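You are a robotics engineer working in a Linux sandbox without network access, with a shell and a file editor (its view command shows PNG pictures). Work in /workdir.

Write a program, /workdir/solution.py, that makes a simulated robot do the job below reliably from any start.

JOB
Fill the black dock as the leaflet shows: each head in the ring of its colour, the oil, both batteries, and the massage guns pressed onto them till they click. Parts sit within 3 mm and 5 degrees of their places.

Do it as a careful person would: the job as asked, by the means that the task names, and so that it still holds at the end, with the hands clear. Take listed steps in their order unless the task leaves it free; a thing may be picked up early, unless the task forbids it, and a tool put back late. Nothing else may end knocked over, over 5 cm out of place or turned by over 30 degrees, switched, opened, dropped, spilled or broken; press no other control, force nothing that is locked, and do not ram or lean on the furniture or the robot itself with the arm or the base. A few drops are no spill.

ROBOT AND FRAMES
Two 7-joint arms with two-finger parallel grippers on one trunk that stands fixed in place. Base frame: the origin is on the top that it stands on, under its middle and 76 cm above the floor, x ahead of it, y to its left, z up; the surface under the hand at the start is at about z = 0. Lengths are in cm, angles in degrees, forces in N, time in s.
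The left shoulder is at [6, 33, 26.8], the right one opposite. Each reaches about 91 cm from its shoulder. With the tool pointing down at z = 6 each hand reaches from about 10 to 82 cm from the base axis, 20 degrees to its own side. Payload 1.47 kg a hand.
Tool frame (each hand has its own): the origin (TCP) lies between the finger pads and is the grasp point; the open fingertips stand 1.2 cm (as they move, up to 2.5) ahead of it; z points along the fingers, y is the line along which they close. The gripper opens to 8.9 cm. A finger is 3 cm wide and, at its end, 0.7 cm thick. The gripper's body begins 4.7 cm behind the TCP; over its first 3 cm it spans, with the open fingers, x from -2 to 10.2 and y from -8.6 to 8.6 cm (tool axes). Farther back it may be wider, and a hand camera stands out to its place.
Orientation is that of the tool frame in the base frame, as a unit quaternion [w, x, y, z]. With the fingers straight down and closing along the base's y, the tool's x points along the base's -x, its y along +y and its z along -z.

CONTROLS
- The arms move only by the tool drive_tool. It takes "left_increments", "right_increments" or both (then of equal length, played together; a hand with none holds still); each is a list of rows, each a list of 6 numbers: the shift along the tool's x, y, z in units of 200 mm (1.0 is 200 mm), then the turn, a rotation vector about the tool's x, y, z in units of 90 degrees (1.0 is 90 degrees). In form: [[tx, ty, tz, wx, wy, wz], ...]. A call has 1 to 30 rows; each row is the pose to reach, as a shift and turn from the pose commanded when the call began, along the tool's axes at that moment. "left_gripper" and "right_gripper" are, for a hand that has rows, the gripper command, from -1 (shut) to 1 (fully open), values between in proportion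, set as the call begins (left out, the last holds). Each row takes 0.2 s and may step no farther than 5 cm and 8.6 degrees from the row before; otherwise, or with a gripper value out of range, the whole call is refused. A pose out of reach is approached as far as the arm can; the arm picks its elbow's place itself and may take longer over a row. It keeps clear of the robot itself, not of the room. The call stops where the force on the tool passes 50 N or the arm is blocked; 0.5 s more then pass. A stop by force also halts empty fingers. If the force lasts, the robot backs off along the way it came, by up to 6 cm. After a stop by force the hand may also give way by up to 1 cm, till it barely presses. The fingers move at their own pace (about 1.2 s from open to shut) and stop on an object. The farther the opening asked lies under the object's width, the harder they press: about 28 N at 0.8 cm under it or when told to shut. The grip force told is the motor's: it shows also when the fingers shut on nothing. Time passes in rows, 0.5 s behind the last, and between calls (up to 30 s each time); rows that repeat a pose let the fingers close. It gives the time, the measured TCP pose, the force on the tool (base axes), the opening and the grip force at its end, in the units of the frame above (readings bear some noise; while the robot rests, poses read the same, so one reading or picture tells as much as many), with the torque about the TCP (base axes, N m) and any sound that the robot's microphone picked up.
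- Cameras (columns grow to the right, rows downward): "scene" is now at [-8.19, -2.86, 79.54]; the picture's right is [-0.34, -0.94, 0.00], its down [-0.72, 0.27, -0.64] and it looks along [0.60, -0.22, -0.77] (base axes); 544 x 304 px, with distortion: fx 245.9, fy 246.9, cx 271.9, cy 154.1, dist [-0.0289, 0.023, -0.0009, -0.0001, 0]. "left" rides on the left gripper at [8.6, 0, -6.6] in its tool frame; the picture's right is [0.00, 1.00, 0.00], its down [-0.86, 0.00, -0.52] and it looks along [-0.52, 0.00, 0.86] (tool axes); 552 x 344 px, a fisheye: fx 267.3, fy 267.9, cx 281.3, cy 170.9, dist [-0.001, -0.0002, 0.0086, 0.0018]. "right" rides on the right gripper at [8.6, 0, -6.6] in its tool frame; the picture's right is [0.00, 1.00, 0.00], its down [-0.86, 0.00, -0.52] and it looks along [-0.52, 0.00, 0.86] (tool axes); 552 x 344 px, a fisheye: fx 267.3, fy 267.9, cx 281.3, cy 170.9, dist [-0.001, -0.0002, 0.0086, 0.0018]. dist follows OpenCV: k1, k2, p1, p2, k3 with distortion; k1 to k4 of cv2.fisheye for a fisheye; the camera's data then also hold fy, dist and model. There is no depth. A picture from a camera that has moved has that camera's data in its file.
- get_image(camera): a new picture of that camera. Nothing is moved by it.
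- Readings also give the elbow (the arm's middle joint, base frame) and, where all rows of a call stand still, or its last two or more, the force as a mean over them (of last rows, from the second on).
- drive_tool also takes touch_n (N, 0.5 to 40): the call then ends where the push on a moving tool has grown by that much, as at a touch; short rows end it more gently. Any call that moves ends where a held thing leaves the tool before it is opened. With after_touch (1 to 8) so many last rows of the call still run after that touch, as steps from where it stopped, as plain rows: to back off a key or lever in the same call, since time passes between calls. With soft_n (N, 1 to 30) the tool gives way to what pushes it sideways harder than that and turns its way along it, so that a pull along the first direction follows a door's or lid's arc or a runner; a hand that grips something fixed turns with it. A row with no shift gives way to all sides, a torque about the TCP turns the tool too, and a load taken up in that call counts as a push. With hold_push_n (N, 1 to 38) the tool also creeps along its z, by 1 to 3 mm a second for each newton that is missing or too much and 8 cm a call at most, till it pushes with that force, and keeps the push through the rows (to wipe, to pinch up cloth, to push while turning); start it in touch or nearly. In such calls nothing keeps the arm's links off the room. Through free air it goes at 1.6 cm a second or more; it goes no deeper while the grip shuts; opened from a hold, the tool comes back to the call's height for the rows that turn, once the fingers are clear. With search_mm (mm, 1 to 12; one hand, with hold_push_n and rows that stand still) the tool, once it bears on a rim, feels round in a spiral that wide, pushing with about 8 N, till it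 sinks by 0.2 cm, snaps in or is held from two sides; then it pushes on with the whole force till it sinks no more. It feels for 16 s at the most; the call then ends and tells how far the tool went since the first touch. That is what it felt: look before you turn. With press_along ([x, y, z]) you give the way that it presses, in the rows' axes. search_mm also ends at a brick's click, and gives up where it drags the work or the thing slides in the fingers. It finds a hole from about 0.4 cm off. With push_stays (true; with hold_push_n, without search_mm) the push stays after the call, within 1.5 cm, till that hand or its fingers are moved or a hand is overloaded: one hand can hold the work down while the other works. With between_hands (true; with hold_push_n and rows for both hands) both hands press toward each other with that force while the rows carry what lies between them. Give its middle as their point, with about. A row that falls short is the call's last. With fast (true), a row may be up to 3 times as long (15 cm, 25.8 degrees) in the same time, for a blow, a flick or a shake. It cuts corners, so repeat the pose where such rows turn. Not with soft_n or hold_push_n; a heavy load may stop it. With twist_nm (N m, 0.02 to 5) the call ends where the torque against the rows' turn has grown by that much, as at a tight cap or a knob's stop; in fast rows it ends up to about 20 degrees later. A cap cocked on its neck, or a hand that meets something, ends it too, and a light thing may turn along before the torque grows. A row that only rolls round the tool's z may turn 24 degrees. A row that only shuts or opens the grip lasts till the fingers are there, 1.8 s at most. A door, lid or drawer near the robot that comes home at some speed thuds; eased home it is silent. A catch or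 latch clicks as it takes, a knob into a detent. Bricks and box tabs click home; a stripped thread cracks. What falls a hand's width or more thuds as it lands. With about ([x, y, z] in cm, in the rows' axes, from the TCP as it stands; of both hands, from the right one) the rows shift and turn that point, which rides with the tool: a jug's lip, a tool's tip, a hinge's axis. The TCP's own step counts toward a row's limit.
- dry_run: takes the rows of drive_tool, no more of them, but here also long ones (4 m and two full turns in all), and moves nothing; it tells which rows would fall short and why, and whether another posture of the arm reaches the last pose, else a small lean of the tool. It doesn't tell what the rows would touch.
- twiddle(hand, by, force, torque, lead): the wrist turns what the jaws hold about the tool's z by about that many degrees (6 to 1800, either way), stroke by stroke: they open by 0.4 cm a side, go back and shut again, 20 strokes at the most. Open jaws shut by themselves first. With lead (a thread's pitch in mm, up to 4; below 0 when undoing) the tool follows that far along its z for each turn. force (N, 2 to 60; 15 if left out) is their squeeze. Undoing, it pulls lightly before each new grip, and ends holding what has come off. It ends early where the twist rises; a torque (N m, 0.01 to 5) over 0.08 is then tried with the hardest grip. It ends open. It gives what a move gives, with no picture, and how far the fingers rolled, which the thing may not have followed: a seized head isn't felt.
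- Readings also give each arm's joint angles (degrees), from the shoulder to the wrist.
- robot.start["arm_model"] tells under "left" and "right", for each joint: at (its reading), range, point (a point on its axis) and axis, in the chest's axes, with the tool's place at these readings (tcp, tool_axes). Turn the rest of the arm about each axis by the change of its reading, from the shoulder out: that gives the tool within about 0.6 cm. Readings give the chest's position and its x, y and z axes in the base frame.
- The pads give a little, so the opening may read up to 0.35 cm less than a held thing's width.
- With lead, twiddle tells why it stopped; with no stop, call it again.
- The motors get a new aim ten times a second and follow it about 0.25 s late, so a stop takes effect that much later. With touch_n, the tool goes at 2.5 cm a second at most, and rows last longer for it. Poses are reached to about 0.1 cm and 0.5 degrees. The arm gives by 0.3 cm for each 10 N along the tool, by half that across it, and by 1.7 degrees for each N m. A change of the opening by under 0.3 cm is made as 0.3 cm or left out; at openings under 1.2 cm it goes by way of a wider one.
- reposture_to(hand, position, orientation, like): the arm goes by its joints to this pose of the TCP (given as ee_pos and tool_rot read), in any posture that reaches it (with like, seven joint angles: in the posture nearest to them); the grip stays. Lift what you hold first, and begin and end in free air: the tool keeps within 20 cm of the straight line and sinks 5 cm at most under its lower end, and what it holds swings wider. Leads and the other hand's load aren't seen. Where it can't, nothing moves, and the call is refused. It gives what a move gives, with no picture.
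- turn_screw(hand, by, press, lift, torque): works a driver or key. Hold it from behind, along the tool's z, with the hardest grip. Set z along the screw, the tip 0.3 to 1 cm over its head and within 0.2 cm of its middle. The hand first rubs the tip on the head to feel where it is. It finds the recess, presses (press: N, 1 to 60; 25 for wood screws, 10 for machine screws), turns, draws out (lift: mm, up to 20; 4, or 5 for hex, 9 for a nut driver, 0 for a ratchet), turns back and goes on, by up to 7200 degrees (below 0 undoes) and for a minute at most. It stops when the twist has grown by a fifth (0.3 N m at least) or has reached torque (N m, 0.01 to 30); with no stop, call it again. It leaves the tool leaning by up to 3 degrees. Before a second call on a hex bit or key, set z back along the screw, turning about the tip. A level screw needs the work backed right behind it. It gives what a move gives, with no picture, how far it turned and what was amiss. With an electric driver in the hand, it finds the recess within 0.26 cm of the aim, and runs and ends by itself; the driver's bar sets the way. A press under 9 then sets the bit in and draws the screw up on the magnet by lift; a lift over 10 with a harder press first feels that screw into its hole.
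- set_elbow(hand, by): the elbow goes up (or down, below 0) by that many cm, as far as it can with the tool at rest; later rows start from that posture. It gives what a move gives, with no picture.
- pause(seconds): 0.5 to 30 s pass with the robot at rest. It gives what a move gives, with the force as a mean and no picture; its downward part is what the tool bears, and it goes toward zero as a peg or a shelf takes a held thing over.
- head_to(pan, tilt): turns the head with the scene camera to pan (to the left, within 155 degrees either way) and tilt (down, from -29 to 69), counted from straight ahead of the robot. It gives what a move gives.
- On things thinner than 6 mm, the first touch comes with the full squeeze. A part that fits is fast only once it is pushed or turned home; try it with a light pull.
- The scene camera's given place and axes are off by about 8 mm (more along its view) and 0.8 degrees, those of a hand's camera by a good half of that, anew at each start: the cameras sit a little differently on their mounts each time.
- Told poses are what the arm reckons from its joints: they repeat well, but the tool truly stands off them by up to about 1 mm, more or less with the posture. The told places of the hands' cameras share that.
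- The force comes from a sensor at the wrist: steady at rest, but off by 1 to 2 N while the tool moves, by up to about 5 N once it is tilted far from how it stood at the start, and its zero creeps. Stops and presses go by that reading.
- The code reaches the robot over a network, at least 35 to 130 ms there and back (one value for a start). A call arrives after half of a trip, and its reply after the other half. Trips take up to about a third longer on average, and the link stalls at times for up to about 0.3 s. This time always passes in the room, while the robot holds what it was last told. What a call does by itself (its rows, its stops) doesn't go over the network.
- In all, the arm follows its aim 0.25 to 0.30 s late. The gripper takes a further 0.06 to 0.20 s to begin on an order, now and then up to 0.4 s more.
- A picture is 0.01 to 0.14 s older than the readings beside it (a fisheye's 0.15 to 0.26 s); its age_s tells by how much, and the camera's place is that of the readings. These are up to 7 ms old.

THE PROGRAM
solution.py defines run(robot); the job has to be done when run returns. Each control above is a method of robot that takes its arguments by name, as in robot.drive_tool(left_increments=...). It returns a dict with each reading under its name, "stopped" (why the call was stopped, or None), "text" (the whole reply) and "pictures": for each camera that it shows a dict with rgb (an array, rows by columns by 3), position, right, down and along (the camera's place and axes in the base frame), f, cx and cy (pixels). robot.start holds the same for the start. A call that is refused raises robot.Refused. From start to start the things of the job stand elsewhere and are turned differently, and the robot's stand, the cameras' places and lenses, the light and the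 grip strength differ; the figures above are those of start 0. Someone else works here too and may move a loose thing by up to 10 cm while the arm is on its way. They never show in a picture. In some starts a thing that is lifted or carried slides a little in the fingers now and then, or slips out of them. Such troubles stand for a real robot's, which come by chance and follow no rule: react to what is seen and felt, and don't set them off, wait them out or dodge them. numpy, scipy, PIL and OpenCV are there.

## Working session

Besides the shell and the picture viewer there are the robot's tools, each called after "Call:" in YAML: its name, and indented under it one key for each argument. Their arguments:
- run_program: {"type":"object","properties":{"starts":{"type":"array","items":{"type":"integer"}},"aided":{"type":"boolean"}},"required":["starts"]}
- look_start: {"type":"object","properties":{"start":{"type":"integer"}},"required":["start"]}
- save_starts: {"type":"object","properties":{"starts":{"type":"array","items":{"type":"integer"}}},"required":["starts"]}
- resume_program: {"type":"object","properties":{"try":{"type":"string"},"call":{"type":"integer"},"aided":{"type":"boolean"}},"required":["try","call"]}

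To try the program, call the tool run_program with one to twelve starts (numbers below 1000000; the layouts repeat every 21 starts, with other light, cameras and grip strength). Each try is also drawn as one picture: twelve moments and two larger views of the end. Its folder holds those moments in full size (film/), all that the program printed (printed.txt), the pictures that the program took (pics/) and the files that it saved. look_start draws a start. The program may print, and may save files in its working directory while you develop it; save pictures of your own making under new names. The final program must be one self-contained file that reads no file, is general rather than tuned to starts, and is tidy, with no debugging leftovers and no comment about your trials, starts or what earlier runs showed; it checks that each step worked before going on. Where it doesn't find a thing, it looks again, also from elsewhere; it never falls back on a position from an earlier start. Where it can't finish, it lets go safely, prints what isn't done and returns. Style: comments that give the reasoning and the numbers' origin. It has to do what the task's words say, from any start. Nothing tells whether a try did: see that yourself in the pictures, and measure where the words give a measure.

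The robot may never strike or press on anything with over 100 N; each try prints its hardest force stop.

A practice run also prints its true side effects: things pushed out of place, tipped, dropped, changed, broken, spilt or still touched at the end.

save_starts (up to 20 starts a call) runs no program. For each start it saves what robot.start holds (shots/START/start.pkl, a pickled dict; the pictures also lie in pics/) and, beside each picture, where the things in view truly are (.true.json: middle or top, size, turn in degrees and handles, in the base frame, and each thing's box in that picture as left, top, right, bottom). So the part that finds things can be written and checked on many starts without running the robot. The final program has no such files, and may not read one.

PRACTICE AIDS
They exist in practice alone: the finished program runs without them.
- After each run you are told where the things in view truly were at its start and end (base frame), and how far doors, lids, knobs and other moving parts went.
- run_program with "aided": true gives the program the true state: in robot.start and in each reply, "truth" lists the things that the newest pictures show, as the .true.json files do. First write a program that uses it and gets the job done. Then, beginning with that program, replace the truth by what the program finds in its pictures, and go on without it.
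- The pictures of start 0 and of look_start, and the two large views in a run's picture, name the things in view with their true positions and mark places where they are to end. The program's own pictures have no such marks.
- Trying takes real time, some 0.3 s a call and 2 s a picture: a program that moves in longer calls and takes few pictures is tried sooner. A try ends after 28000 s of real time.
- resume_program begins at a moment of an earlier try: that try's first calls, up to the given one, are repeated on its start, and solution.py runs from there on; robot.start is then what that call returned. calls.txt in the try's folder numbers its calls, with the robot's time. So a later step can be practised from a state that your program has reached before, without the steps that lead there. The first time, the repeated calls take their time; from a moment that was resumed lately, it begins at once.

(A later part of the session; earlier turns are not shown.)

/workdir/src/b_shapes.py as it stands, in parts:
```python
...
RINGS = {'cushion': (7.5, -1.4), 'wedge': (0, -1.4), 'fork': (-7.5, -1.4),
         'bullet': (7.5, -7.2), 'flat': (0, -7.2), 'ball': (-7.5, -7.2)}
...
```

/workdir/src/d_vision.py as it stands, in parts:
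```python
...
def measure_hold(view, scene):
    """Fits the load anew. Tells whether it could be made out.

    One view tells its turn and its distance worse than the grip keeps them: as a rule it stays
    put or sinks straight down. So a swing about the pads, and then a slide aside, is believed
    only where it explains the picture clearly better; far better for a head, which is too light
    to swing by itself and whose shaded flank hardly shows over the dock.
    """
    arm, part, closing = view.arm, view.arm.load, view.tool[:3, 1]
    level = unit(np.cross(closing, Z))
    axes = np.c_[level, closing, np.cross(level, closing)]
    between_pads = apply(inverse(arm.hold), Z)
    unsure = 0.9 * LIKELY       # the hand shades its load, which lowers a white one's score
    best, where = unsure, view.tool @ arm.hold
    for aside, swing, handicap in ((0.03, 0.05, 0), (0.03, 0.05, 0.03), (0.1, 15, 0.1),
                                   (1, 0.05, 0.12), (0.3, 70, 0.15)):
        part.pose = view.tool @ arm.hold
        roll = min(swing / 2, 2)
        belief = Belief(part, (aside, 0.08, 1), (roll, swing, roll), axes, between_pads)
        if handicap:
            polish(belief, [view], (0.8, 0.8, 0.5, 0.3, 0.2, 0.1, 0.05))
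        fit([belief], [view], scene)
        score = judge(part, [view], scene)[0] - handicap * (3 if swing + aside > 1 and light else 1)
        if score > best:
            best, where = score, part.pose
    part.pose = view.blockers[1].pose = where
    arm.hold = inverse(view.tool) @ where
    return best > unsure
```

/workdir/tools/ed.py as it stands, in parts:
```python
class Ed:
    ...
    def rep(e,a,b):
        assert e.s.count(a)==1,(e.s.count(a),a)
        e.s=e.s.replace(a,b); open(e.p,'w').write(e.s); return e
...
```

```bash
cd /workdir; cat src/e_world.py src/f_plan.py
```

```text
# ---------------------------------------------------------------------------------------------
# What is where.
# ---------------------------------------------------------------------------------------------

FURNISHINGS = ('dock', 'leaflet', 'tray')
CELL = 2                # the table is mapped in squares of this size
CELLS = np.stack(np.meshgrid(np.arange(14, 71, CELL), np.arange(-96, 61, CELL), 0.0), -1)[:, :, 0]
CLUTTER_HEIGHT = 17     # the tallest other thing on the table is a storage box of 16 cm


def as_it_rests(thing, rise=1e-3):
    return tumbled(thing) if thing.lies else sliding(thing, rise)


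def misfit(part, place):
    """How far a part is from a place, in cm at its middle and in degrees; like turns are alike."""
    relative, period = inverse(place) @ part.pose, part.shape.period
    twist = abs(wrap(heading(relative[:3, 0]), period)) if period else 0
    return np.linalg.norm(part.centre - apply(place, part.shape.centre)), max(part.tilt, twist)


class World:
    def __init__(self):
        # In the order of the search: the oil's white cap would pass for the cushion, and a
        # battery's teal for a gun's band. Trays show best once what stands in them is known.
        self.everything = [Thing(kind, np.eye(4)) for kind in (
            'dock', 'leaflet', 'oil', 'battery', 'battery', 'gun', 'gun', 'ball', 'flat', 'bullet',
            'fork', 'wedge', 'cushion', 'tray', 'tray')]
        self.dock, self.leaflet = self.everything[:2]
        self.things = []                    # those whose place is known
        self.hunches = []                   # spots where a lost thing may have been seen
        self.cluttered = np.zeros((0, 3))   # the cells that other things take up

    @property
    def lost(self):
        return [thing for thing in self.everything if thing not in self.things]

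    @property
    def loose_parts(self):
        return [thing for thing in self.things
                if thing.kind not in FURNISHINGS and thing not in self.dock.riders]

    @property
    def clutter(self):
        """Points of all else that is in the way, but for where a known thing has come to be."""
        cells = self.cluttered
        if len(cells):
            cells = cells[self.footprints.query(cells)[0] > 6]
        # A leaflet that has not been made out may be any of them.
        heights = np.where((cells[:, :1] > TABLE[0][0]) & (self.leaflet in self.lost),
                           self.leaflet.shape.height, CLUTTER_HEIGHT)
        return np.vstack([cells + Z * heights * share for share in np.linspace(0.05, 1, 11)])

    @property
    def footprints(self):
        points = np.vstack([thing.points[::4] for thing in self.things] + [np.zeros(3)])
        return cKDTree(points * (1, 1, 0))

    def place(self, index):
        return self.dock.pose @ PLACES[index][1]

    def occupant(self, index):
        return next((part for part in self.dock.riders if part.kind == PLACES[index][0]
                     and misfit(part, self.place(index))[0] < 2), None)

    def add(self, thing, docked=False):
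        self.things = self.things + [thing] + thing.riders
        if docked:
            self.dock.riders = self.dock.riders + [thing]
        # A gun hides its battery, but could not sit at that height without it.
        if docked and thing.kind == 'gun':
            for battery in self.lost:
                if battery.kind == 'battery' and not self.battery_under(thing):
                    battery.pose = shifted(thing.pose, -Z * BATTERY_SHOULDER)
                    self.add(battery, docked)

    def battery_under(self, gun):
        return next((part for part in self.dock.riders if part.kind == 'battery'
                     and gap(part.pose, gun.pose)[0] < BATTERY_SHOULDER + 1), None)

    def seated(self, part, witnesses=2):
        """Is it in a place of its own, within the job's 0.3 cm and 5 degrees, as far as shows?

        A single view is unsure along its line of sight, and only tells a part that sits on a rim.
        """
        most_shift, most_angle = (0.4, 5) if witnesses > 1 else (1, 10)
        misfits = [misfit(part, self.dock.pose @ place)
                   for kind, place in PLACES if kind == part.kind]
        return self.dock in self.things and any(shift < most_shift and angle < most_angle
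                                                for shift, angle in misfits)

    def lose(self, thing):
        self.things = [other for other in self.things if other not in [thing] + thing.riders]
        self.dock.riders = [rider for rider in self.dock.riders if rider is not thing]

    def possible(self, thing):
        """Does the thing keep out of the table and of the others?"""
        points = apply(thing.pose, thing.shape.marks[0])
        floors = floor_under(points, self.things)
        if thing.kind in FURNISHINGS:
            return abs(thing.pose[2, 3]) < 1.5 and np.mean(floors > 0) < 0.05
        return (points[:, 2] - np.minimum(floors, HOLE_FLOOR)).min() > -0.5 and all(
            np.mean(other.distance(points) < -0.1) < 0.1
            for other in self.things if other.kind not in FURNISHINGS)

    def ground(self):
        """Sets things exactly on what they rest on, which pins them in a single view."""
        for thing in sorted(self.things, key=lambda thing: thing.kind not in FURNISHINGS):
            corners, part = apply(thing.pose, thing.shape.corners), thing.kind not in FURNISHINGS
            rise = (floor_under(corners, self.things * part) - corners[:, 2]).max()
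            if not part or abs(rise) < 0.6:
                thing.move_to(shifted(thing.pose, Z * rise))

    def trials(self, thing, rests, views, unexplained):
        """Fits the thing at its likeliest poses. Yields those that can be, with their scores."""
        shape, part = thing.shape, thing.kind not in FURNISHINGS
        first_round = rests[0] is shape.rests[0]
        poses = np.vstack([guesses(shape, rest, unexplained, self.things * part) for rest in rests])
        if part and first_round and self.dock in self.things:
            poses = np.vstack([poses, [self.place(index) for index in range(len(PLACES))]])
        # What a standing thing stands on may not be known yet, so it may rise by a tray's floor.
        starts = [polish(as_it_rests(Thing(thing.kind, start), 0.4), unexplained)
                  for start in likeliest(shape, poses, unexplained, 12, 0.12)]
        starts = likeliest(shape, np.reshape(starts, (-1, 4, 4)), unexplained, 5, 0.3)
        # It may also still be where it was last seen, with too much of it hidden for its colours.
        for start in [thing.pose] * first_round + starts:
            thing.move_to(start)
            scene = self.things + thing.riders
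            fit([as_it_rests(thing, 0.4)], views, scene, (10, 6, 4, 3, 2))
            score, witnesses = judge(thing, views, scene, 0.2 if thing.riders else 0.4)
            if witnesses >= min(2, len(views)) and self.possible(thing):
                yield score, thing.pose

    def search(self, views, target, things):
        """Looks for lost things in views of a target. Far from it, the proof must be stronger."""
        floors = ('slate', 'tray')      # these stay in the picture, as parts may lie on them
        off_parts = [view.without(view.blockers + self.things, floors) for view in views]
        for thing in things:
            if thing in self.things + self.dock.riders:     # those are found with the dock
                continue
            unexplained = off_parts
            if thing.kind in FURNISHINGS:
                unexplained = [view.without(self.things) for view in off_parts]
            last_seen, last_centre, score, best = thing.pose, thing.centre, 0, None
            for rests in (thing.shape.rests[:1], thing.shape.rests[1:]):
                if rests and score < CERTAIN + 0.1:
                    trials = self.trials(thing, rests, views, unexplained)
                    score, best = max([(score, best), *trials], key=lambda trial: trial[0])
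            if score > LIKELY:
                thing.move_to(best)
                if score > CERTAIN or np.linalg.norm((thing.centre - target)[:2]) < 18:
                    thing.false_alarms += np.linalg.norm(thing.centre - last_centre) < 0.5
                    self.add(thing, self.seated(thing))
                    off_parts = [view.without([thing] + thing.riders, floors) for view in off_parts]
                    continue
                self.hunches.append(thing.centre)
            thing.move_to(last_seen)
        self.ground()

    def check(self, views, target):
        """Fits anew what stands round a target, and tells whether all of it is still there."""
        known = self.things
        hidden = [self.battery_under(part) for part in self.dock.riders if part.kind == 'gun']
        for thing in known:
            if (thing not in self.things or thing in hidden + [self.leaflet]
                    or np.linalg.norm((thing.centre - target)[:2]) > 18):
                continue
            before, docked = thing.pose, thing in self.dock.riders
            if docked:
                belief = Belief(thing, (0.1, 0.1, 0.1), (0.3, 0.3, 3))
            else:
                leeway = 0.3 if thing.lies else 1e-3
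                belief = Belief(thing, (0.5, 0.5, leeway), (12 * leeway, 12 * leeway, 5))
            fit([belief], views, self.things)
            score, witnesses = judge(thing, views, self.things)
            wrong = (score < (CERTAIN if docked and witnesses > 1 else LIKELY)
                     or (docked and not self.seated(thing, witnesses)))
            if docked or wrong or not witnesses:
                thing.move_to(before)
            # One view no longer counts against a thing that has been doubted twice for nothing.
            if wrong and witnesses > (thing.false_alarms > 1):
                self.lose(thing)
            elif witnesses > 1 and thing in self.loose_parts and self.seated(thing):
                self.lose(thing)
                self.add(thing, docked=True)
        self.ground()
        return all(thing in self.things for thing in known)

    def aim(self, view):
        """Fits the dock to a view from over a hole, and tells whether it is still there.

        Just a corner of it may show, but that is the one that matters, and the camera's errors
        are then the same for the hole as for the load.
        """
        belief = Belief(self.dock, (0.1, 0.1, 1e-3), (1e-3, 1e-3, 0.3))
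        fit([belief], [view], self.things, (4, 3, 2))
        if judge(self.dock, [view], self.things)[0] < LIKELY and self.dock.false_alarms < 2:
            self.lose(self.dock)
        return self.dock in self.things

    def map_clutter(self, views):
        """Takes all of the table for cluttered that is neither seen bare nor by a known thing."""
        cells = CELLS.reshape(-1, 3)
        bare, seen = np.zeros((2, len(cells)))
        for view in views:
            labels = view.without(view.blockers + self.things).labels_at(cells)
            bare += labels == LABELS.index('wood')
            seen += labels > 0
        cluttered = (bare <= 0.5 * seen) & (self.footprints.query(cells)[0] > 3)
        # Specks are shadows or glare.
        cluttered = cv2.morphologyEx(cluttered.reshape(CELLS.shape[:2]).astype(np.uint8),
                                     cv2.MORPH_OPEN, np.ones((3, 3), np.uint8))
        self.cluttered = CELLS[cluttered > 0]


# ---------------------------------------------------------------------------------------------
# Planning: how to hold a part so that it can be both taken and put down.
# ---------------------------------------------------------------------------------------------

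# Where the pads may meet a part: the height on it, the direction in which they close (0: along
# its y, 90: along its x, None: any) and its width there. The lower grip on a gun, by its handle,
# serves to stand up one that lies; that by the stem, to turn a head that stands on its crown.
STEM = (1.2, None, 1.4)
CONTACTS = {'cushion': [(4.8, None, 3.4), STEM], 'flat': [(4.4, None, 3.8), STEM],
            'wedge': [(5.8, 90, 4.2)], 'fork': [(5.7, 90, 4.35)], 'bullet': [(3.9, None, 2.4)],
            'ball': [(4.8, None, 4.15)], 'oil': [(6.3, None, 3.4)],
            'battery': [(4.4, 0, 4.0), (4.4, 90, 3.4)],
            'gun': [(BARREL_HEIGHT, 90, 5.0), (3.4, 0, 3.9)]}
# Where that point lies on the pads: how far from the fingertips, how far off their middle line,
# and the cost of it. A deep grip leaves a part room to slide; only a pad's corner can reach a
# small part that lies flat.
PAD_SPOTS = [(2.6, 0, 0), (1.9, 0, 10), (1.2, 0, 30), (0.7, 0, 80),
             (0.8, 0.8, 120), (0.8, -0.8, 120), (0.45, 1, 170), (0.45, -1, 170)]
SLACK = 1.4         # the fingers open this much wider than the part
STANDOFF = 7.0      # the empty hand comes and goes along its fingers, from this far back
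LIFT = 4.0          # a held part rises clear of holes and pegs, which are 2 cm deep
MOST_LEAN = 62      # a hand that leans farther comes too near the table
# A lying gun is taken from above and so goes onto its battery with the hand level.
DOCK_LEANS = {'standing': 47, 'lying': 100}
EASY = 140          # a plan that costs more has a shallow grip, a narrow gap or a steep lean


@functools.lru_cache(None)
def grips(kind):
    """Ways to hold a part: cost, the tool's pose in the part's frame, the width held.

    A gun may roll about its barrel. That shows only by its handle, which the barrel hides unless
    the hand leans so that its camera is lower.
    """
    return [(cost + 40 * (height == BARREL_HEIGHT and lean >= 0) + EASY * (height == STEM[0]),
             pose(Z * height) @ turn(Z, yaw) @ turn(Y, lean) @ DOWN
             @ pose((aside, 0, depth - fingertip(width))), width)
            for height, closing, width in CONTACTS[kind]
            for yaw in (range(0, 360, 15) if closing is None else (closing, closing + 180))
            for lean in range(-135, 136, 15) for depth, aside, cost in PAD_SPOTS]


def lean_of(tool):
    return angle_between(tool[:3, 2], -Z)


class Station:
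    """The hand at a part where it takes it or puts it down, with its ways there and back."""

    def __init__(self, part, where, hold, width, taking):
        self.part, self.where, self.hold, self.width, self.taking = part, where, hold, width, taking
        self.tool = where @ inverse(hold)
        self.opening = min(width + SLACK, FULL_OPENING)

    @property
    def empty_way(self):
        return [self.tool @ pose(-Z * back) for back in np.linspace(0, STANDOFF, 6)]

    @property
    def loaded_way(self):
        return [shifted(self.tool, Z * up) for up in np.linspace(0, LIFT, 3)]

    @property
    def load(self):
        return apply(self.hold, self.part.shape.skin[0])

    def clearance(self, room):
        """The least gap on these ways between things and the hand, or the part that is put down."""
        part = Thing(self.part.kind, self.where)
        sweeps = [(p, gripper_points(self.opening)) for p in self.empty_way]
        sweeps += [(p, gripper_points(self.width)) for p in self.loaded_way]
        if not self.taking:     # all but the part's foot, which goes into a hole
            points = part.points
            sweeps.append((np.eye(4), points[points[:, 2] > points[:, 2].min() + 2.9]))
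        least = np.inf
        for p, points in sweeps:
            if len(points) and least > 0:   # coming down by feel, the hand may all but touch ground
                least = min(least, room.clearance(apply(p, points) + 0.1 * Z))
        # The open hand must also fit round the part itself; one that holds it has shown that.
        if self.taking and least > 0:
            least *= part.distance(apply(self.tool, gripper_points(self.opening))).min() > 0.25
        return max(least, 0)

    def crowding(self, room):
        """A cost for narrow gaps. It is endless for one within the error of seeing."""
        clearance = self.clearance(room.others)
        return 60 * max(1 - clearance, 0) if clearance > 0.12 else np.inf

    def route(self, arm, room, start=None):
        """The way here, and the pose and posture in which the hand leaves; or None."""
        if self.taking:
            onward = self.empty_way[::-1] + self.loaded_way
            route = arm.route(onward, room.whole, self.opening, None, start)
        else:
            onward = self.loaded_way[::-1] + self.empty_way
            route = arm.route(onward, room.others, self.width, self.load, start)
        return route and (route[0], (onward[-1], route[1]))


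Rooms = collections.namedtuple('Rooms', 'whole others')     # with and without the part at hand
# Poses for a part, each with a cost, and how far the hand may lean there.
Goals = collections.namedtuple('Goals', 'poses costs most_lean')


def cheapest(bounds, work_out, most_cost):
    """Yields (cost, station) by rising cost, given a lower bound for each cost.

    work_out gives the true pair for an index. That takes time, so it is put off till it matters.
    """
    queue = [(bound, i, None) for i, bound in enumerate(bounds) if bound < most_cost]
    heapq.heapify(queue)
    while queue:
        cost, i, station = heapq.heappop(queue)
        if station:
            yield cost, station
        else:
            cost, station = work_out(i)
            if cost < most_cost:
                heapq.heappush(queue, (cost, i, station))


def goal_costs(arm, hold, goals):
    tools = np.reshape(goals.poses, (-1, 4, 4)) @ inverse(hold)
    return np.where(-tools[:, 2, 2] > np.cos(np.radians(goals.most_lean)),
                    goals.costs + arm.strain(tools), np.inf)


def put_stations(arm, part, hold, width, goals, room):
    costs = goal_costs(arm, hold, goals)

    def work_out(i):
        station = Station(part, goals.poses[i], hold, width, taking=False)
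        return costs[i] + station.crowding(room), station

    return cheapest(costs, work_out, np.inf)


def way_to_put(arm, part, hold, width, goals, room, start=None):
    """The station at which to put a held part at one of the goals, and the way there."""
    for _, station in itertools.islice(put_stations(arm, part, hold, width, goals, room), 12):
        route = station.route(arm, room, start)
        if route:
            return station, route[0]
    return None


def way_to_take(arm, part, goals, room, failed, most_cost):
    """The station at which to take a part so that it can be put at one of the goals, and the way.

    failed: tool poses at which taking has gone wrong.
    """
    options = []
    for cost, grip, width in grips(part.kind):
        tool = part.pose @ grip
        if (lean_of(tool) < MOST_LEAN and abs(tool[2, 1]) < 0.45
                and not any(np.less(gap(tool, bad), (0.5, 10)).all() for bad in failed)):
            options.append((cost + arm.strain(tool)[0], inverse(grip), width))

    def work_out(i):
        cost, hold, width = options[i]
        station = Station(part, part.pose, hold, width, taking=True)
        cost += station.crowding(room)
        if cost < most_cost:
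            cost += next(put_stations(arm, part, hold, width, goals, room), [np.inf])[0]
        return cost, station

    bounds = [cost + goal_costs(arm, hold, goals).min(initial=np.inf) for cost, hold, _ in options]
    for _, station in itertools.islice(cheapest(bounds, work_out, most_cost), 60):
        route = station.route(arm, room)
        if route and way_to_put(arm, part, station.hold, station.width, goals, room, route[1]):
            return station, route[0]
    return None


def turns_of(where, period):
    """A pose, and its turns about the upright by which the part is as well placed."""
    return [pose(where[:3, 3]) @ turn(Z, yaw) @ pose(axes=where[:3, :3])
            for yaw in range(0, 360, period or 15)]


def free_spots(part, rests, dock, room, wanted):
    """Goals on the bare table, with room round them and the dock near, but off the wanted parts.

    They lie within easy reach of the right arm, as only that one gets to all of the dock.
    """
    shape, shoulder = part.shape, SHOULDERS['right']
    cells = CELLS[::2, ::2].reshape(-1, 3)
    reach = np.linalg.norm((cells - shoulder)[:, :2], axis=1)
    cells = cells[(reach > 38) & (reach < 60) & (cells[:, 0] > 30) & (cells[:, 1] < 16)]
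    space = np.min([room.others.tree.query(cells + Z * height)[0] for height in (1, 8, 15)], axis=0)
    to_part, to_dock, *to_wanted = (np.linalg.norm((cells - thing.centre)[:, :2], axis=1)
                                    for thing in [part, dock] + wanted)
    # The spot where the part is now has been found wanting.
    cost = (np.interp(to_part, (4, 8, 108), (60, 0, 50)) + to_dock / 2
            + 6 * np.maximum(11 - space, 0)
            + sum(15 * np.maximum(19 - distance, 0) for distance in to_wanted))
    poses, costs = [], []
    for rest, i in itertools.product(rests, [i for i in np.argsort(cost) if space[i] > 4][:8]):
        foot = apply(rest, shape.centre) * (1, 1, 0) + Z * apply(rest, shape.corners)[:, 2].min()
        for spot in turns_of(pose(cells[i]), 30):
            goal = spot @ pose(-foot) @ rest
            # To stand up a part that lies, the hand leans toward its top. The arm does that best
            # across its own direction, and it needs room there.
            top = goal[:3, 2] * (1, 1, 0)
            hand = cells[i] + np.outer((6, 10, 14), top + Z)
            if abs(top @ unit(cells[i] - shoulder * (1, 1, 0))) < 0.27:
                poses.append(goal)
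                costs.append(cost[i] + 30 * max(7 - room.others.tree.query(hand)[0].min(), 0))
    return Goals(poses, costs, MOST_LEAN)
```

```bash
cd /workdir; cat src/g_job.py
```

```text
# ---------------------------------------------------------------------------------------------
# The job. Each step is chosen afresh from what is known to be where, so that after any upset
# (a thing moved, a part slipped) the robot only has to look again and carry on.
# ---------------------------------------------------------------------------------------------

CAMERA = np.array([8.6, 0, -6.6])   # a hand's camera in the tool frame
CAMERA_PITCH = 31.1                 # it looks this far inward from the fingers' direction
OVER_ALL_PARTS = 19                 # a gun in the dock reaches up to 17.4 cm
# Views from high up, as target and pitch: they need no knowledge of what stands on the table.
OVERVIEWS = {'dock': [((56, -25, 0), 5), ((56, -5, 0), 0), ((54, -45, 0), 5)],
             'leaflet': [((32, -12, 5), 40), ((34, -25, 5), 32), ((36, 0, 5), 30)]}
# Three close views cover some 36 cm of the table; these spots cover it all, the middle first.
SEARCH_SPOTS = [(60, -50, 3), (60, 4, 3), (58, -23, 3), (58, -76, 3), (58, 30, 3),
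                (40, -48, 3), (40, 16, 3), (42, -16, 3), (36, -76, 3)]
PATIENCE = 30                       # steps spent on one place before it is given up
TOUCH = 4                           # N; twice the error of the force's reading in motion
HARDEST_PRESS = 45                  # N; no push fit needs more, and the arm stops at 50


def viewpoint(target, distance, bearing, pitch, yaw, up=0):
    """The tool pose whose camera looks at a target from that bearing, so far off straight down.

    up: by how many degrees the target is to lie over the picture's middle.
    """
    return (pose(target) @ turn(Z, bearing) @ turn(Y, pitch) @ pose(Z * distance)
            @ turn(Z, yaw - bearing) @ turn(Y, CAMERA_PITCH - up) @ DOWN @ pose(-CAMERA))


class Job:
    def __init__(self, robot):
        readings = dict(robot.start)
        self.right, self.left = Arm(robot, 'right', readings), Arm(robot, 'left', readings)
        self.arm = self.right               # the one at work; the other waits at its home
        self.upsets = (Setback, robot.Refused)
        self.world = World()
        self.views = []                     # all that were taken in searching
        self.missing = []                   # what a whole search has not turned up
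        self.clicked = set()                # the places whose guns were heard to click
        self.steps = collections.Counter()  # spent on each place
        self.misses = 0                     # how often the load has failed to go down or to show
        self.was_lying = False              # whether the load lay when it was taken
        self.set_down = set()               # the parts that have been put somewhere before
        self.failed = []                    # tool poses at which taking has gone wrong
        self.upsets_in_a_row = 0
        self.inspected = False

    # Getting about

    def other(self, arm):
        return self.left if arm is self.right else self.right

    def use(self, arm):
        if arm is not self.arm:
            self.go_home()
            self.arm = arm
        if not arm.calibrated:
            self.calibrate()

    def rooms(self, arm, part=None, without=None):
        points = np.vstack([self.world.clutter, self.other(arm).bulk_at_home])
        things = [thing for thing in self.world.things if thing is not without]
        others = [thing for thing in things if thing is not part]
        return Rooms(Room(things, points), Room(others, points))

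    def go_to_any(self, goals, lowest=0):
        """Goes to the first of the goals at which hand and load are clear and over that height."""
        arm, room = self.arm, self.rooms(self.arm).whole
        arm.raise_elbow()
        load = apply(arm.hold, arm.load.shape.skin[0]) if arm.load else np.zeros((0, 3))
        for goal in itertools.compress(goals, np.isfinite(arm.strain(goals))):
            points = apply(goal, np.vstack([gripper_points(arm.opening), load]))
            if points[:, 2].min() > lowest and room.clearance(points) > 1.5:
                route = arm.route([goal], room, arm.opening, load)
                if route:
                    arm.go(route[0])
                    return True
        return False

    def go_home(self):
        with contextlib.suppress(*self.upsets):
            self.go_to_any([self.arm.home])
        self.arm.unfold()

    def recover(self):
        """Backs away from whatever the hand is at, and notes whether it still has its load."""
        arm = self.arm
        arm.call('pause', seconds=1.5)      # emptied fingers take that long to shut
        if arm.slipped or self.upsets_in_a_row > 3:     # a new grip may do where this one fails
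            self.let_go()
        if arm.tool[2, 3] < OVER_ALL_PARTS + LIFT:
            away = Z * LIFT if arm.load else -arm.tool[:3, 2] * STANDOFF
            arm.drive(glide(arm.tool, shifted(arm.tool, away)))
        if not arm.load:
            arm.set_fingers(FULL_OPENING)
        if self.upsets_in_a_row > 1:        # the arm may have got into a bad posture
            self.go_home()

    # Looking

    def look(self):
        """A picture, once the arm has come to rest. Measures how a load sits in the fingers."""
        arm = self.arm
        arm.call('pause', seconds=0.5)
        view = View(arm.call('get_image', camera=arm.side)['pictures'][arm.side], arm)
        arm.check_grip()
        if arm.load and not measure_hold(view, self.world.things):
            self.misses += 1
        return view

    def views_of(self, target):
        """Pictures of a spot from both sides and from above; later ones from other directions."""
        outward = heading(target - SHOULDERS[self.arm.side])
        twist = (0, 20, -20)[len(self.views) // 20 % 3]
        up = 16 if self.arm.load else 0     # a load hides the picture's lower half
        views = []
        for side, pitch in ((-80, 27), (0, 8), (80, 27)):
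            # Turning the hand along calibrates best. Far out it must point outward instead, and
            # farther still it must keep to the near side.
            if self.go_to_any([viewpoint(target, distance, outward + twist + side * round_by, pitch,
                                         outward + 180 + side * along, up)
                               for round_by, along in ((1, 1), (1, 0.5), (1, 0), (1.6, 0))
                               for distance in (28, 31, 35, 40)], OVER_ALL_PARTS):
                views.append(self.look())
        self.views += views
        return views

    def glance(self, target):
        """Checks by one picture that all is as believed round a target. Tells whether it is."""
        return self.world.check([self.look()], target)

    def get_bearings(self):
        """Finds the dock, and the leaflet that the arms have to keep clear of."""
        world = self.world
        for thing in (world.dock, world.leaflet):
            for target, pitch in OVERVIEWS[thing.kind]:
                if thing in world.lost and self.go_to_any([viewpoint(target, 44, 0, pitch, 180)]):
                    self.views.append(self.look())
                    world.search(self.views[-1:], target, [thing])
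        if world.dock in world.lost:
            raise Setback('the dock is not to be seen')

    def calibrate(self):
        """Finds from views of the dock how the camera truly sits on the hand."""
        arm, world, dock = self.arm, self.world, self.world.dock
        if dock in world.lost:
            self.get_bearings()
        # The first camera has to place the dock as well; the second finds it placed.
        leeway = 2 if arm is self.right else 0.05
        views = self.views_of(dock.centre)
        calibrate_roughly(arm, views, dock, leeway)
        fit([Belief(dock, (leeway, leeway, 1e-3), (1e-3, 1e-3, 7 * leeway))], views, world.things,
            (6, 4, 3, 2), arm)
        scores = [judge(dock, [view], world.things)[0] for view in views]
        arm.calibrated = min(scores, default=0) > LIKELY
        if not arm.calibrated:
            arm.mount = np.eye(4)
            world.lose(dock)
            self.go_home()
            self.arm = self.right
            raise Setback('the views of the dock disagree')

    @property
    def lost(self):
        return [thing for thing in self.world.lost
                if thing not in (self.arm.load, self.world.leaflet)]

    def survey(self):
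        """Seeks what is lost: where it was last seen or may have been glimpsed, then all over."""
        world, visited = self.world, []
        spots = [thing.centre for thing in self.lost] + SEARCH_SPOTS
        while spots and self.lost:
            spot = np.array([*(world.hunches or spots).pop(0)[:2], 3])
            if on_table(spot[None])[0] and all(np.linalg.norm(spot - seen) > 8 for seen in visited):
                visited.append(spot)
                if not self.arm.load:
                    self.use(self.left if spot[1] > 25 else self.right)
                views = self.views_of(spot)
                # The search comes first, as a thing that is not known may hide one that is.
                if views:
                    world.search(views, spot, self.lost + [world.leaflet])
                    if not world.check(views, spot):
                        world.search(views, spot, self.lost)
        self.missing, world.hunches = self.lost, []
        if not len(world.cluttered):
            world.map_clutter(self.views)

    def inspect(self):
        """Measures all parts in the dock. Those that sit wrong are taken up again."""
        self.use(self.right)
        self.world.check(self.views_of(self.world.dock.centre), self.world.dock.centre)
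        self.inspected = True

    # Handling

    @property
    def undone(self):
        return [index for index, (kind, _) in enumerate(PLACES)
                if not self.world.occupant(index) or (kind == 'gun' and index not in self.clicked)]

    @property
    def open_places(self):
        """Those still to be worked on. A gun needs its battery, which comes two places earlier."""
        undone = self.undone
        return [index for index in undone if self.steps[index] < PATIENCE
                and not (PLACES[index][0] == 'gun' and index - 2 in undone)]

    @property
    def task(self):
        return next(iter(self.open_places), None)

    @property
    def wanted(self):
        """The kind of part that the task needs."""
        return next((PLACES[index][0] for index in self.open_places), None)

    def goals(self, arm, part, how, room):
        if how == 'dock':
            poses = [goal for index in self.open_places
                     if PLACES[index][0] == part.kind and not self.world.occupant(index)
                     for goal in turns_of(self.world.place(index), part.shape.period)]
            most_lean = DOCK_LEANS['lying' if self.was_lying else 'standing']
            return Goals(poses, [0] * len(poses), most_lean)
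        if how == 'stand':
            rests = [np.eye(4)]
        elif how == 'lay':
            rests = [rest @ turn(Z, roll) for rest in part.shape.rests if abs(rest[2, 2]) < 0.5
                     for roll in range(0, 360, part.shape.period or 45)]
        else:
            rests = [pose(axes=(DOWN @ arm.hold)[:3, :3])]
        wanted = [other for other in self.world.loose_parts
                  if other.kind == self.wanted != part.kind]
        return free_spots(part, rests, self.world.dock, room, wanted)

    def ways(self, part):
        """What might be done with a part, the best first.

        A part that cannot go straight to its place is stood on the table to be gripped anew. So
        is one that has missed it twice: it may have rolled between the pads, which does not show.
        If it cannot even be stood up, it is laid down the way in which that is easiest next time.
        """
        may_dock = part.kind == self.wanted and self.misses < 2
        return ['dock'] * may_dock + ['stand'] + ['lay'] * self.was_lying

    def plan_for(self, part, most_cost, without=None):
        """The arm, station and way by which to take a part; without: were that thing gone."""
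        self.was_lying = bool(part.tilt > 20)
        for how, arm in itertools.product(self.ways(part), (self.right, self.left)):
            if how == 'dock' or most_cost > EASY or part not in self.set_down:
                room = self.rooms(arm, part, without)
                goals = self.goals(arm, part, how, room)
                plan = way_to_take(arm, part, goals, room, self.failed, most_cost)
                if plan:
                    return arm, *plan
        return None

    def plans(self, parts):
        """Tries, the easiest first, to take one of these parts or a neighbour that hems it in."""
        first = parts[0]
        yield self.plan_for(first, EASY)
        self.go_home()                      # the arm's posture may be all that is wrong
        yield self.plan_for(first, EASY)
        gaps = {other: first.distance(other.points).min() for other in self.world.loose_parts}
        neighbours = sorted((other for other in gaps if other is not first and gaps[other] < 8),
                            key=gaps.get)
        for other in neighbours:
            yield self.plan_for(first, EASY, without=other) and self.plan_for(other, EASY)
        for part in parts + neighbours:
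            yield self.plan_for(part, np.inf)

    def fetch(self, kind):
        # Of two like parts a lying one goes first, while it still has the choice of places.
        parts = [part for part in self.world.loose_parts if part.kind == kind]
        parts.sort(key=lambda part: abs(part.centre[1] - SHOULDERS['right'][1]) - 10 * part.tilt)
        self.misses = 0
        for arm, station, path in filter(None, self.plans(parts)):
            # A change of arms takes a while, so the plan is then made anew.
            return self.take(station, path) if arm is self.arm else self.use(arm)
        self.failed = []
        self.world.lose(parts[0])
        raise Setback(f'no way to take the {kind}')

    def take(self, station, path):
        arm, part, world = self.arm, station.part, self.world
        arm.go(path, station.opening)
        if not self.glance(part.centre):
            return
        # The plan holds if the part is off by no more than the gaps round the hand allow.
        shift = gap(part.pose, station.where)[0]
        station = Station(part, part.pose, station.hold, station.width, taking=True)
        if shift > max(station.clearance(self.rooms(arm, part).others), 0.35):
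            return
        world.lose(part)
        self.failed.append(station.tool)
        arm.move(station.empty_way[-1])
        if arm.feel(station.tool, 1.5 * TOUCH) > 0.4:
            raise Setback(f'the fingers met something short of the {part.kind}')
        arm.set_fingers(0)
        if abs(arm.opening - station.width) > 0.6:
            arm.set_fingers(station.opening)
            raise Setback(f'the fingers missed the {part.kind}')
        self.failed.pop()
        arm.load, arm.hold, arm.width = part, station.hold, arm.opening
        arm.go(glide(arm.tool, station.loaded_way[-1], step=0.5))
        self.look()

    def put(self):
        """Takes the load to the best goal that it can get to; at worst it is left as it hangs."""
        arm, part, world = self.arm, self.arm.load, self.world
        room = self.rooms(arm)
        for how in self.ways(part) + ['leave']:
            goals = self.goals(arm, part, how, room)
            plan = way_to_put(arm, part, arm.hold, arm.width, goals, room)
            if plan:
                break
        else:
            raise Setback(f'no way to put down the {part.kind}')
        station, path = plan
        in_dock = inverse(world.dock.pose) @ station.where
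        arm.go(path)
        view, docking = self.look(), how == 'dock'
        if (world.check([view], station.where[:3, 3]) and (not docking or world.aim(view))
                and how in self.ways(part) + ['leave']):
            where = world.dock.pose @ in_dock if docking else station.where
            shift, turned = gap(where @ inverse(arm.hold), station.tool)
            if shift < 0.6 and turned < 5:      # otherwise the plan no longer holds
                self.lower(Station(part, where, arm.hold, arm.width, taking=False), docking)

    def lower(self, station, docking):
        """Lowers the load till it bears, lets go and looks at it."""
        arm, part, world = self.arm, station.part, self.world
        arm.move(station.loaded_way[-1])
        # Slow rows keep the touch light. On a hole's rim a part stops 1.7 cm or more short; if it
        # stops deeper in, it has only rubbed on the side. Beside the dock it goes too deep.
        beyond = shifted(station.tool, -HOLE_FLOOR * Z)
        short = arm.feel(beyond, TOUCH, step=0.15) - HOLE_FLOOR
        if docking and short > 1.2:
            arm.feel_for_hole(1.5 * TOUCH)
        elif docking and short > 0.4:
            arm.feel(beyond, 2 * TOUCH, step=0.15)
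        if docking and not -0.5 < arm.tool[2, 3] - station.tool[2, 3] < 0.8:
            self.misses += 1
            world.lose(world.dock)
            raise Setback(f'the {part.kind} did not go into its place')
        arm.set_fingers(station.opening)
        arm.load, part.pose = None, station.where
        if not part.lies:                   # one that is laid down may roll, so it is sought anew
            world.add(part, docking)
        self.set_down.add(part)
        self.inspected = False
        arm.move(arm.tool @ pose(-Z * STANDOFF))
        self.glance(part.centre)

    def press(self, index):
        """Presses a gun home with the shut fingertips; in a grip it would slide first."""
        arm, world = self.arm, self.world

        def over_gun(height, yaw):
            top = world.place(index) @ pose(Z * SHAPES['gun'].height)
            return top @ pose(Z * (fingertip(0) + height)) @ turn(Z, yaw) @ DOWN

        arm.set_fingers(0)
        # At 0 and 180 degrees the fingertips' long side lies across the barrel.
        for yaw in (0, 180, 30, 210, -30, 150):
            if self.go_to_any([over_gun(4, yaw)]):
                break
        else:
            self.use(self.other(arm))
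            raise Setback('no way to press a gun')
        if not self.glance(world.occupant(index).centre):
            return
        arm.move(over_gun(4, yaw))
        unloaded, clicks = arm.reading('wrist_force'), arm.clicks
        if abs(arm.feel(over_gun(-0.6, yaw), TOUCH, step=0.2) - 0.6) > 0.8:
            world.lose(world.occupant(index))
            raise Setback('a gun is not at its height')
        line = arm.tool[:3, 3]
        for _ in range(20):
            force = arm.reading('wrist_force') - unloaded
            if arm.clicks > clicks or force[2] > HARDEST_PRESS - 2:
                break
            # A step of 0.3 cm adds 4 to 10 N. Across the tool the arm gives 0.015 cm for each N;
            # it bends aside under the push, which would drag the dock if it were not undone.
            step = line - arm.tool[:3, 3] + 0.015 * force
            step[2] = -0.03 * min(10, HARDEST_PRESS - force[2])
            arm.drive([shifted(arm.tool, step)] * 3)
        arm.drive(glide(arm.tool, shifted(arm.tool, Z * 5), step=0.5))
        if arm.clicks > clicks:
            self.clicked.add(index)
        arm.set_fingers(FULL_OPENING)

    def let_go(self):
        """Gives up a load. If the fingers still pinch it, it is first lowered till it bears."""
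        arm = self.arm
        if arm.load:
            if arm.opening > 0.5:
                arm.feel(shifted(arm.tool, -arm.tool[2, 3] * Z), TOUCH)
            arm.load.pose, arm.load = arm.tool @ arm.hold, None
            arm.set_fingers(arm.width + SLACK)

    def step(self):
        """Does the next thing that needs doing. Tells whether there was any."""
        task, world = self.task, self.world
        self.steps[task] += 1
        self.arm.raise_elbow()
        if not self.arm.calibrated:
            self.calibrate()
        elif any(thing not in self.missing for thing in self.lost):
            self.survey()
        elif task is not None and world.dock in self.lost:
            self.steps[task] += PATIENCE // 3
            self.missing = []
        elif self.arm.load:
            self.put()
        elif task is None:
            if self.inspected:
                return False
            self.inspect()
        elif world.occupant(task):
            self.press(task)
        elif any(part.kind == self.wanted for part in world.loose_parts):
            self.fetch(self.wanted)
        else:
            self.steps[task] += PATIENCE // 3
            self.missing = []
        return True

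    def work(self):
        self.left.unfold()
        self.right.unfold()
        while self.steps[None] < PATIENCE:
            try:
                if not self.step():
                    break
                self.upsets_in_a_row = 0
            except self.upsets as upset:
                print(f'Looking again: {upset}')
                self.upsets_in_a_row += 1
                with contextlib.suppress(*self.upsets):
                    self.recover()
        with contextlib.suppress(*self.upsets):
            self.let_go()
        self.go_home()


def run(robot):
    job = Job(robot)
    job.work()
    undone = [PLACES[index][0] for index in job.undone]
    if undone:
        print('Not done: ' + ', '.join(undone))
    else:
        print('The dock is filled and both guns have clicked.')
```

```bash
cd /workdir; cat > /tmp/e2.py <<'EOF'
exec(open('/workdir/tools/ed.py').read())
v=Ed('d_vision.py')
v.rep("""    best, where = unsure, view.tool @ arm.hold
    for aside, swing, handicap in ((0.03, 0.05, 0), (0.03, 0.05, 0.03), (0.1, 15, 0.1),
                                   (1, 0.05, 0.12), (0.3, 70, 0.15)):
""","""    doubt = 0.3 if part.kind in RINGS else 0.1
    best, where = unsure, view.tool @ arm.hold
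    for aside, swing, handicap in ((0.03, 0.05, 0), (0.03, 0.05, 0.03), (0.1, 15, doubt),
                                   (1, 0.05, doubt + 0.02), (0.3, 70, doubt + 0.05)):
""")
v.rep("""- handicap * (3 if swing + aside > 1 and light else 1)
""","""- handicap
""")
EOF
python /tmp/e2.py; awk 'length>100' src/*.py; sed -n 180,215p src/b_shapes.py; sed -n 1,22p src/c_arm.py; cat tools/build.sh; cat tools/sim.py | head -120
```

```text
        self.pose = where

    @property
    def centre(self):
        return apply(self.pose, self.shape.centre)

    @property
    def tilt(self):
        return angle_between(self.pose[:3, 2], Z)

    @property
    def lies(self):
        """Does it stand neither on its foot nor on its crown?"""
        return 0.5 < self.tilt < 179.5

    @property
    def points(self):
        return apply(self.pose, self.shape.skin[0])

    def distance(self, points):
        local = apply(inverse(self.pose), points)
        return np.min([solid.distance(local) for solid in self.shape.solids], axis=0)


def floor_under(points, scene):
    """The height of what a part would stand on at these points."""
    floors = np.zeros(len(points))
    for thing in scene:
        if thing.kind in ('tray', 'dock'):
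            base = thing.shape.solids[0]
            inside = base.distance(apply(inverse(thing.pose), points) * (1, 1, 0) + base.centre) < 0
            floors[inside] = base.corners[:, 2].max()
    return floors


# ---------------------------------------------------------------------------------------------
# The arms: kinematics, the room that they take up, and moves.
# ---------------------------------------------------------------------------------------------

# The joints of an arm stretched upward, from its shoulder (robot.start["arm_model"]). They turn
# about z and y by turns; the left arm counts its z joints the other way round.
SHOULDERS = {'left': np.array([6, 33, 26.79]), 'right': np.array([6, -33, 26.79])}
JOINT_SIGNS = {'left': np.array([-1, 1, -1, 1, -1, 1, -1]), 'right': np.ones(7)}
JOINT_POINTS = np.array([(0, 0, 0), (0, 0, 0), (0, 0, 29.3), (5.25, 0, 29.3), (-2.5, 0, 63.55),
                         (-2.5, 0, 63.55), (-10.1, 0, 73.25)])
JOINT_AXES = np.array([Z, Y, Z, Y, Z, Y, Z])
STRETCHED_TOOL = pose((-10.1, 0, 88.24)) @ turn(Z, 180)
# The joints' ranges less 8 degrees: at a limit the robot swings its elbow to make up for it.
# It does so too where the wrist (joint 6) is straight, so that is kept bent. So is the elbow
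# (joint 4, straight at 23 degrees), which is also kept up (joint 3).
JOINT_LOW = np.array([-167, -108, -70, 45, -130, 10, -167])
JOINT_HIGH = np.array([167, 110, 70, 165, 130, 140, 167])
# The links' housings as chains of spheres: joint that carries them, radius, line of centres.
# In long reaches the first passes close over the leaflet.
HOUSINGS = [(1, 5.6, [(0, 6, 0), (0, 6, 8), (0, 0, 9), (0, 0, 20)]),
cd /workdir
case "$1" in
final) cat src/[a-z]_*.py > solution.py;;
"") cat src/[a-z]_*.py tools/wrap.py > solution.py;;
*) cat src/[a-z]_*.py tools/wrap.py tools/$1.py > solution.py;;
esac
python -m py_compile solution.py && python -m pyflakes solution.py 2>/dev/null | head; wc -l solution.py
exec(open('/workdir/tools/dev.py').read())
import json
def truth(s):
    seen={}
    for c in ['scene','right','left']:
        for t in json.load(open(f'/workdir/shots/{s}/pics/000_{c}.true.json'))['things']:
            k=kind_of(t['name'])
            if k: seen[k,tuple(t['centre'])]=t
    T=[]
    for (k,_),t in seen.items():
        sh=SHAPES[k]
        if t.get('tilt'):
            if s in(2,14,16): p=[u.pose for u in loadn('016_start%d'%s,16).things if u.kind=='gun' and u.tilt>20][0]
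            else: p=pose(t['centre'])@turn(Z,t['yaw'])@turn(Y,t['tilt'])@turn(Z,180)@pose(-sh.centre)
        else: p=pose(t['centre'])@turn(Z,t['yaw'])@pose(-sh.centre*[1,1,0]-[0,0,t['size'][2]/2])
        if k=='tray': p[2,3]=0

        T.append(Thing(k,p))
    if s==16: T=loadn('016_start16',12).things
    if not any(t.kind=='leaflet' for t in T): T.append(Thing('leaflet',pose((26,-10,0))@turn(Z,90)))
    return T
CLUT=pickle.load(open('/workdir/runs/016_start14/p_016.pkl','rb'))['cluttered']
def ik(side,q,goal):
    lo,hi=JOINT_LOW.copy(),JOINT_HIGH.copy(); JOINT_LOW[:]=-999; JOINT_HIGH[:]=999
    r=follow(side,q,goal); JOINT_LOW[:]=lo; JOINT_HIGH[:]=hi; return r
class Robot:
    class Refused(Exception): pass
    def __init__(s):
        s.q={}; s.t={}; s.w={}; s.n=0
        for side in SHOULDERS: s.reposture_to(side); s.w[side]=8.9
        s.start=s.r()
    def r(s):
        d=dict(stopped=None,time=0); s.n+=1
        for k in s.q:
            x,y,z,w=Rotation.from_matrix(s.t[k][:3,:3]).as_quat()
            d.update({k+'_tool_rot':[w,x,y,z],k+'_ee_pos':s.t[k][:3,3],k+'_joint angles':s.q[k],k+'_width':s.w.get(k,0),k+'_wrist_force':[0,0,0]})
        return d
    def reposture_to(s,hand,**k):
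        q=np.array(Arm.HOMES[hand][1],float); s.t[hand]=hand_pose(Arm.HOMES[hand][0],180); s.q[hand]=ik(hand,q,glide(link_poses(hand,q)[-1]@STRETCHED_TOOL,s.t[hand]))[-1]; return s.r()
    def pause(s,**k): return s.r()
    def set_elbow(s,hand,by):
        el=lambda q:apply(link_poses(hand,q)[3],JOINT_POINTS[3])[2]
        for _ in range(30):
            best=s.q[hand]
            for d in(-3,3):
                q=ik(hand,s.q[hand]+np.eye(7)[2]*d,[s.t[hand]])
                if q and el(q[0])>el(best)+.03: best=q[0]
            if best is s.q[hand]: break
            s.q[hand]=best
        return s.r()
    def drive_tool(s,**k):
        side='left' if 'left_increments' in k else 'right'; rows=np.array(k[side+'_increments'])*([20]*3+[np.pi/2]*3)
        path=list(s.t[side]@nudge(rows))
        for a,b in zip([s.t[side]]+path,path):
            if gap(a,b)[0]>5 or gap(a,b)[1]>8.6: raise s.Refused('row too long %s'%(gap(a,b),))
        if 'touch_n' in k and s.lowering and any(p[2,3]<s.lowering-.1 for p in path):
            for p in path:
                q=ik(side,s.q[side],[p])
                if q and p[2,3]>s.lowering-.1: s.q[side],s.t[side]=q[0],p
            return dict(s.r(),stopped='touch')
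        for p in path:
            q=ik(side,s.q[side],[p])
            if q: s.q[side],s.t[side]=q[0],p
        if side+'_gripper' in k: s.w[side]=max((k[side+'_gripper']+1)/2*8.9,s.between)
        return s.r()
    between=lowering=0
def desc(t): return '(%.0f,%.0f) y%.0f l%.0f%s'%(*t[:2,3],yaw_and_lean(t)[0],lean_of(t),'^' if t[2,0]>.1 else 'v' if t[2,0]<-.1 else '')
def depth(st): return fingertip(st.width)-apply(st.hold,Z*[h for h,_,w in CONTACTS[st.part.kind] if w==st.width][0])[2]
class SimJob(Job):
    def __init__(s,T):
        s.robot=Robot(); Job.__init__(s,s.robot); w=s.world; w.everything=list(T); w.things=list(T); w.cluttered=CLUT; s.trace=[]
        w.dock=[t for t in T if t.kind=='dock'][0]; w.leaflet=[t for t in T if t.kind=='leaflet'][0]; s.right.calibrated=s.left.calibrated=True; w.check=w.aim=lambda *a:True
    def look(s):
        if s.arm.load: s.arm.load.pose=s.arm.tool@s.arm.hold
    def glance(s,t): s.look(); return True
    def survey(s):
        for t in s.lost: s.world.add(t)
    def inspect(s): s.inspected=True
    def press(s,i): s.clicked.add(i)
    def take(s,st,path):
        s.robot.between=st.width; s.trace.append('%s d%.1f %s %s c%.1f'%(st.part.kind,depth(st),s.arm.side[0],desc(st.tool),st.clearance(s.rooms(s.arm,st.part).others))); Job.take(s,st,path)
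    def lower(s,st,docking):
        s.trace[-1]+=' -> %s%s c%.1f q%s'%('DOCK' if docking else 'stand' if st.where[2,2]>.9 else 'lay',desc(st.tool),st.clearance(s.rooms(s.arm).others),s.arm.joints[[2,4,5]].round()); s.robot.lowering=st.tool[2,3]; Job.lower(s,st,docking); s.robot.between=s.robot.lowering=0
    def go(s,until=None,most=3):
        bad=0
        while s.task is not None and (until is None or s.task==until) and bad<most:
            try: s.step(); s.upsets_in_a_row=0
            except s.upsets as u: s.trace.append('!! %s'%u); bad+=1; s.upsets_in_a_row+=1; s.recover()
if __name__=='__main__':
  for s in map(int,sys.argv[1:]):
    j=SimJob(truth(s)); t0=time.time(); j.go()
    print('%d %.0fs undone %s'%(s,time.time()-t0,j.undone),' '.join(t[:3]+t.split()[1][1:] for t in j.trace if t[0]!='!'),*[t for t in j.trace if t[0]=='!' or 'DOCK' not in t or ' l (' in t or 'c0.' in t[:t.index('->')][-6:-2]+'' and float(t[:t.index('->')].split('c')[-1])<.6 or any(' l%d'%k in t for k in range(20,100))],sep='\n    ',flush=True)
def from_saved(run,n):
    D=pickle.load(open(glob.glob('/workdir/runs/%s*'%run)[0]+'/p_%03d.pkl'%n,'rb')); T=[Thing(k,p) for k,p,_ in D['things']]
    j=SimJob(T); j.world.dock.riders=[t for t,(k,p,r) in zip(T,D['things']) if r]; j.world.cluttered=D['cluttered']
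    s=D['side']; j.robot.q[s],j.robot.t[s],j.robot.w[s]=D['joints'],D['tool'],D['opening']; j.arm=getattr(j,s); j.arm.call('pause')
    if D['load']: j.arm.load,j.arm.hold,j.arm.width=Thing(D['load'],D['tool']@D['hold']),D['hold'],D['opening']
    return j
```

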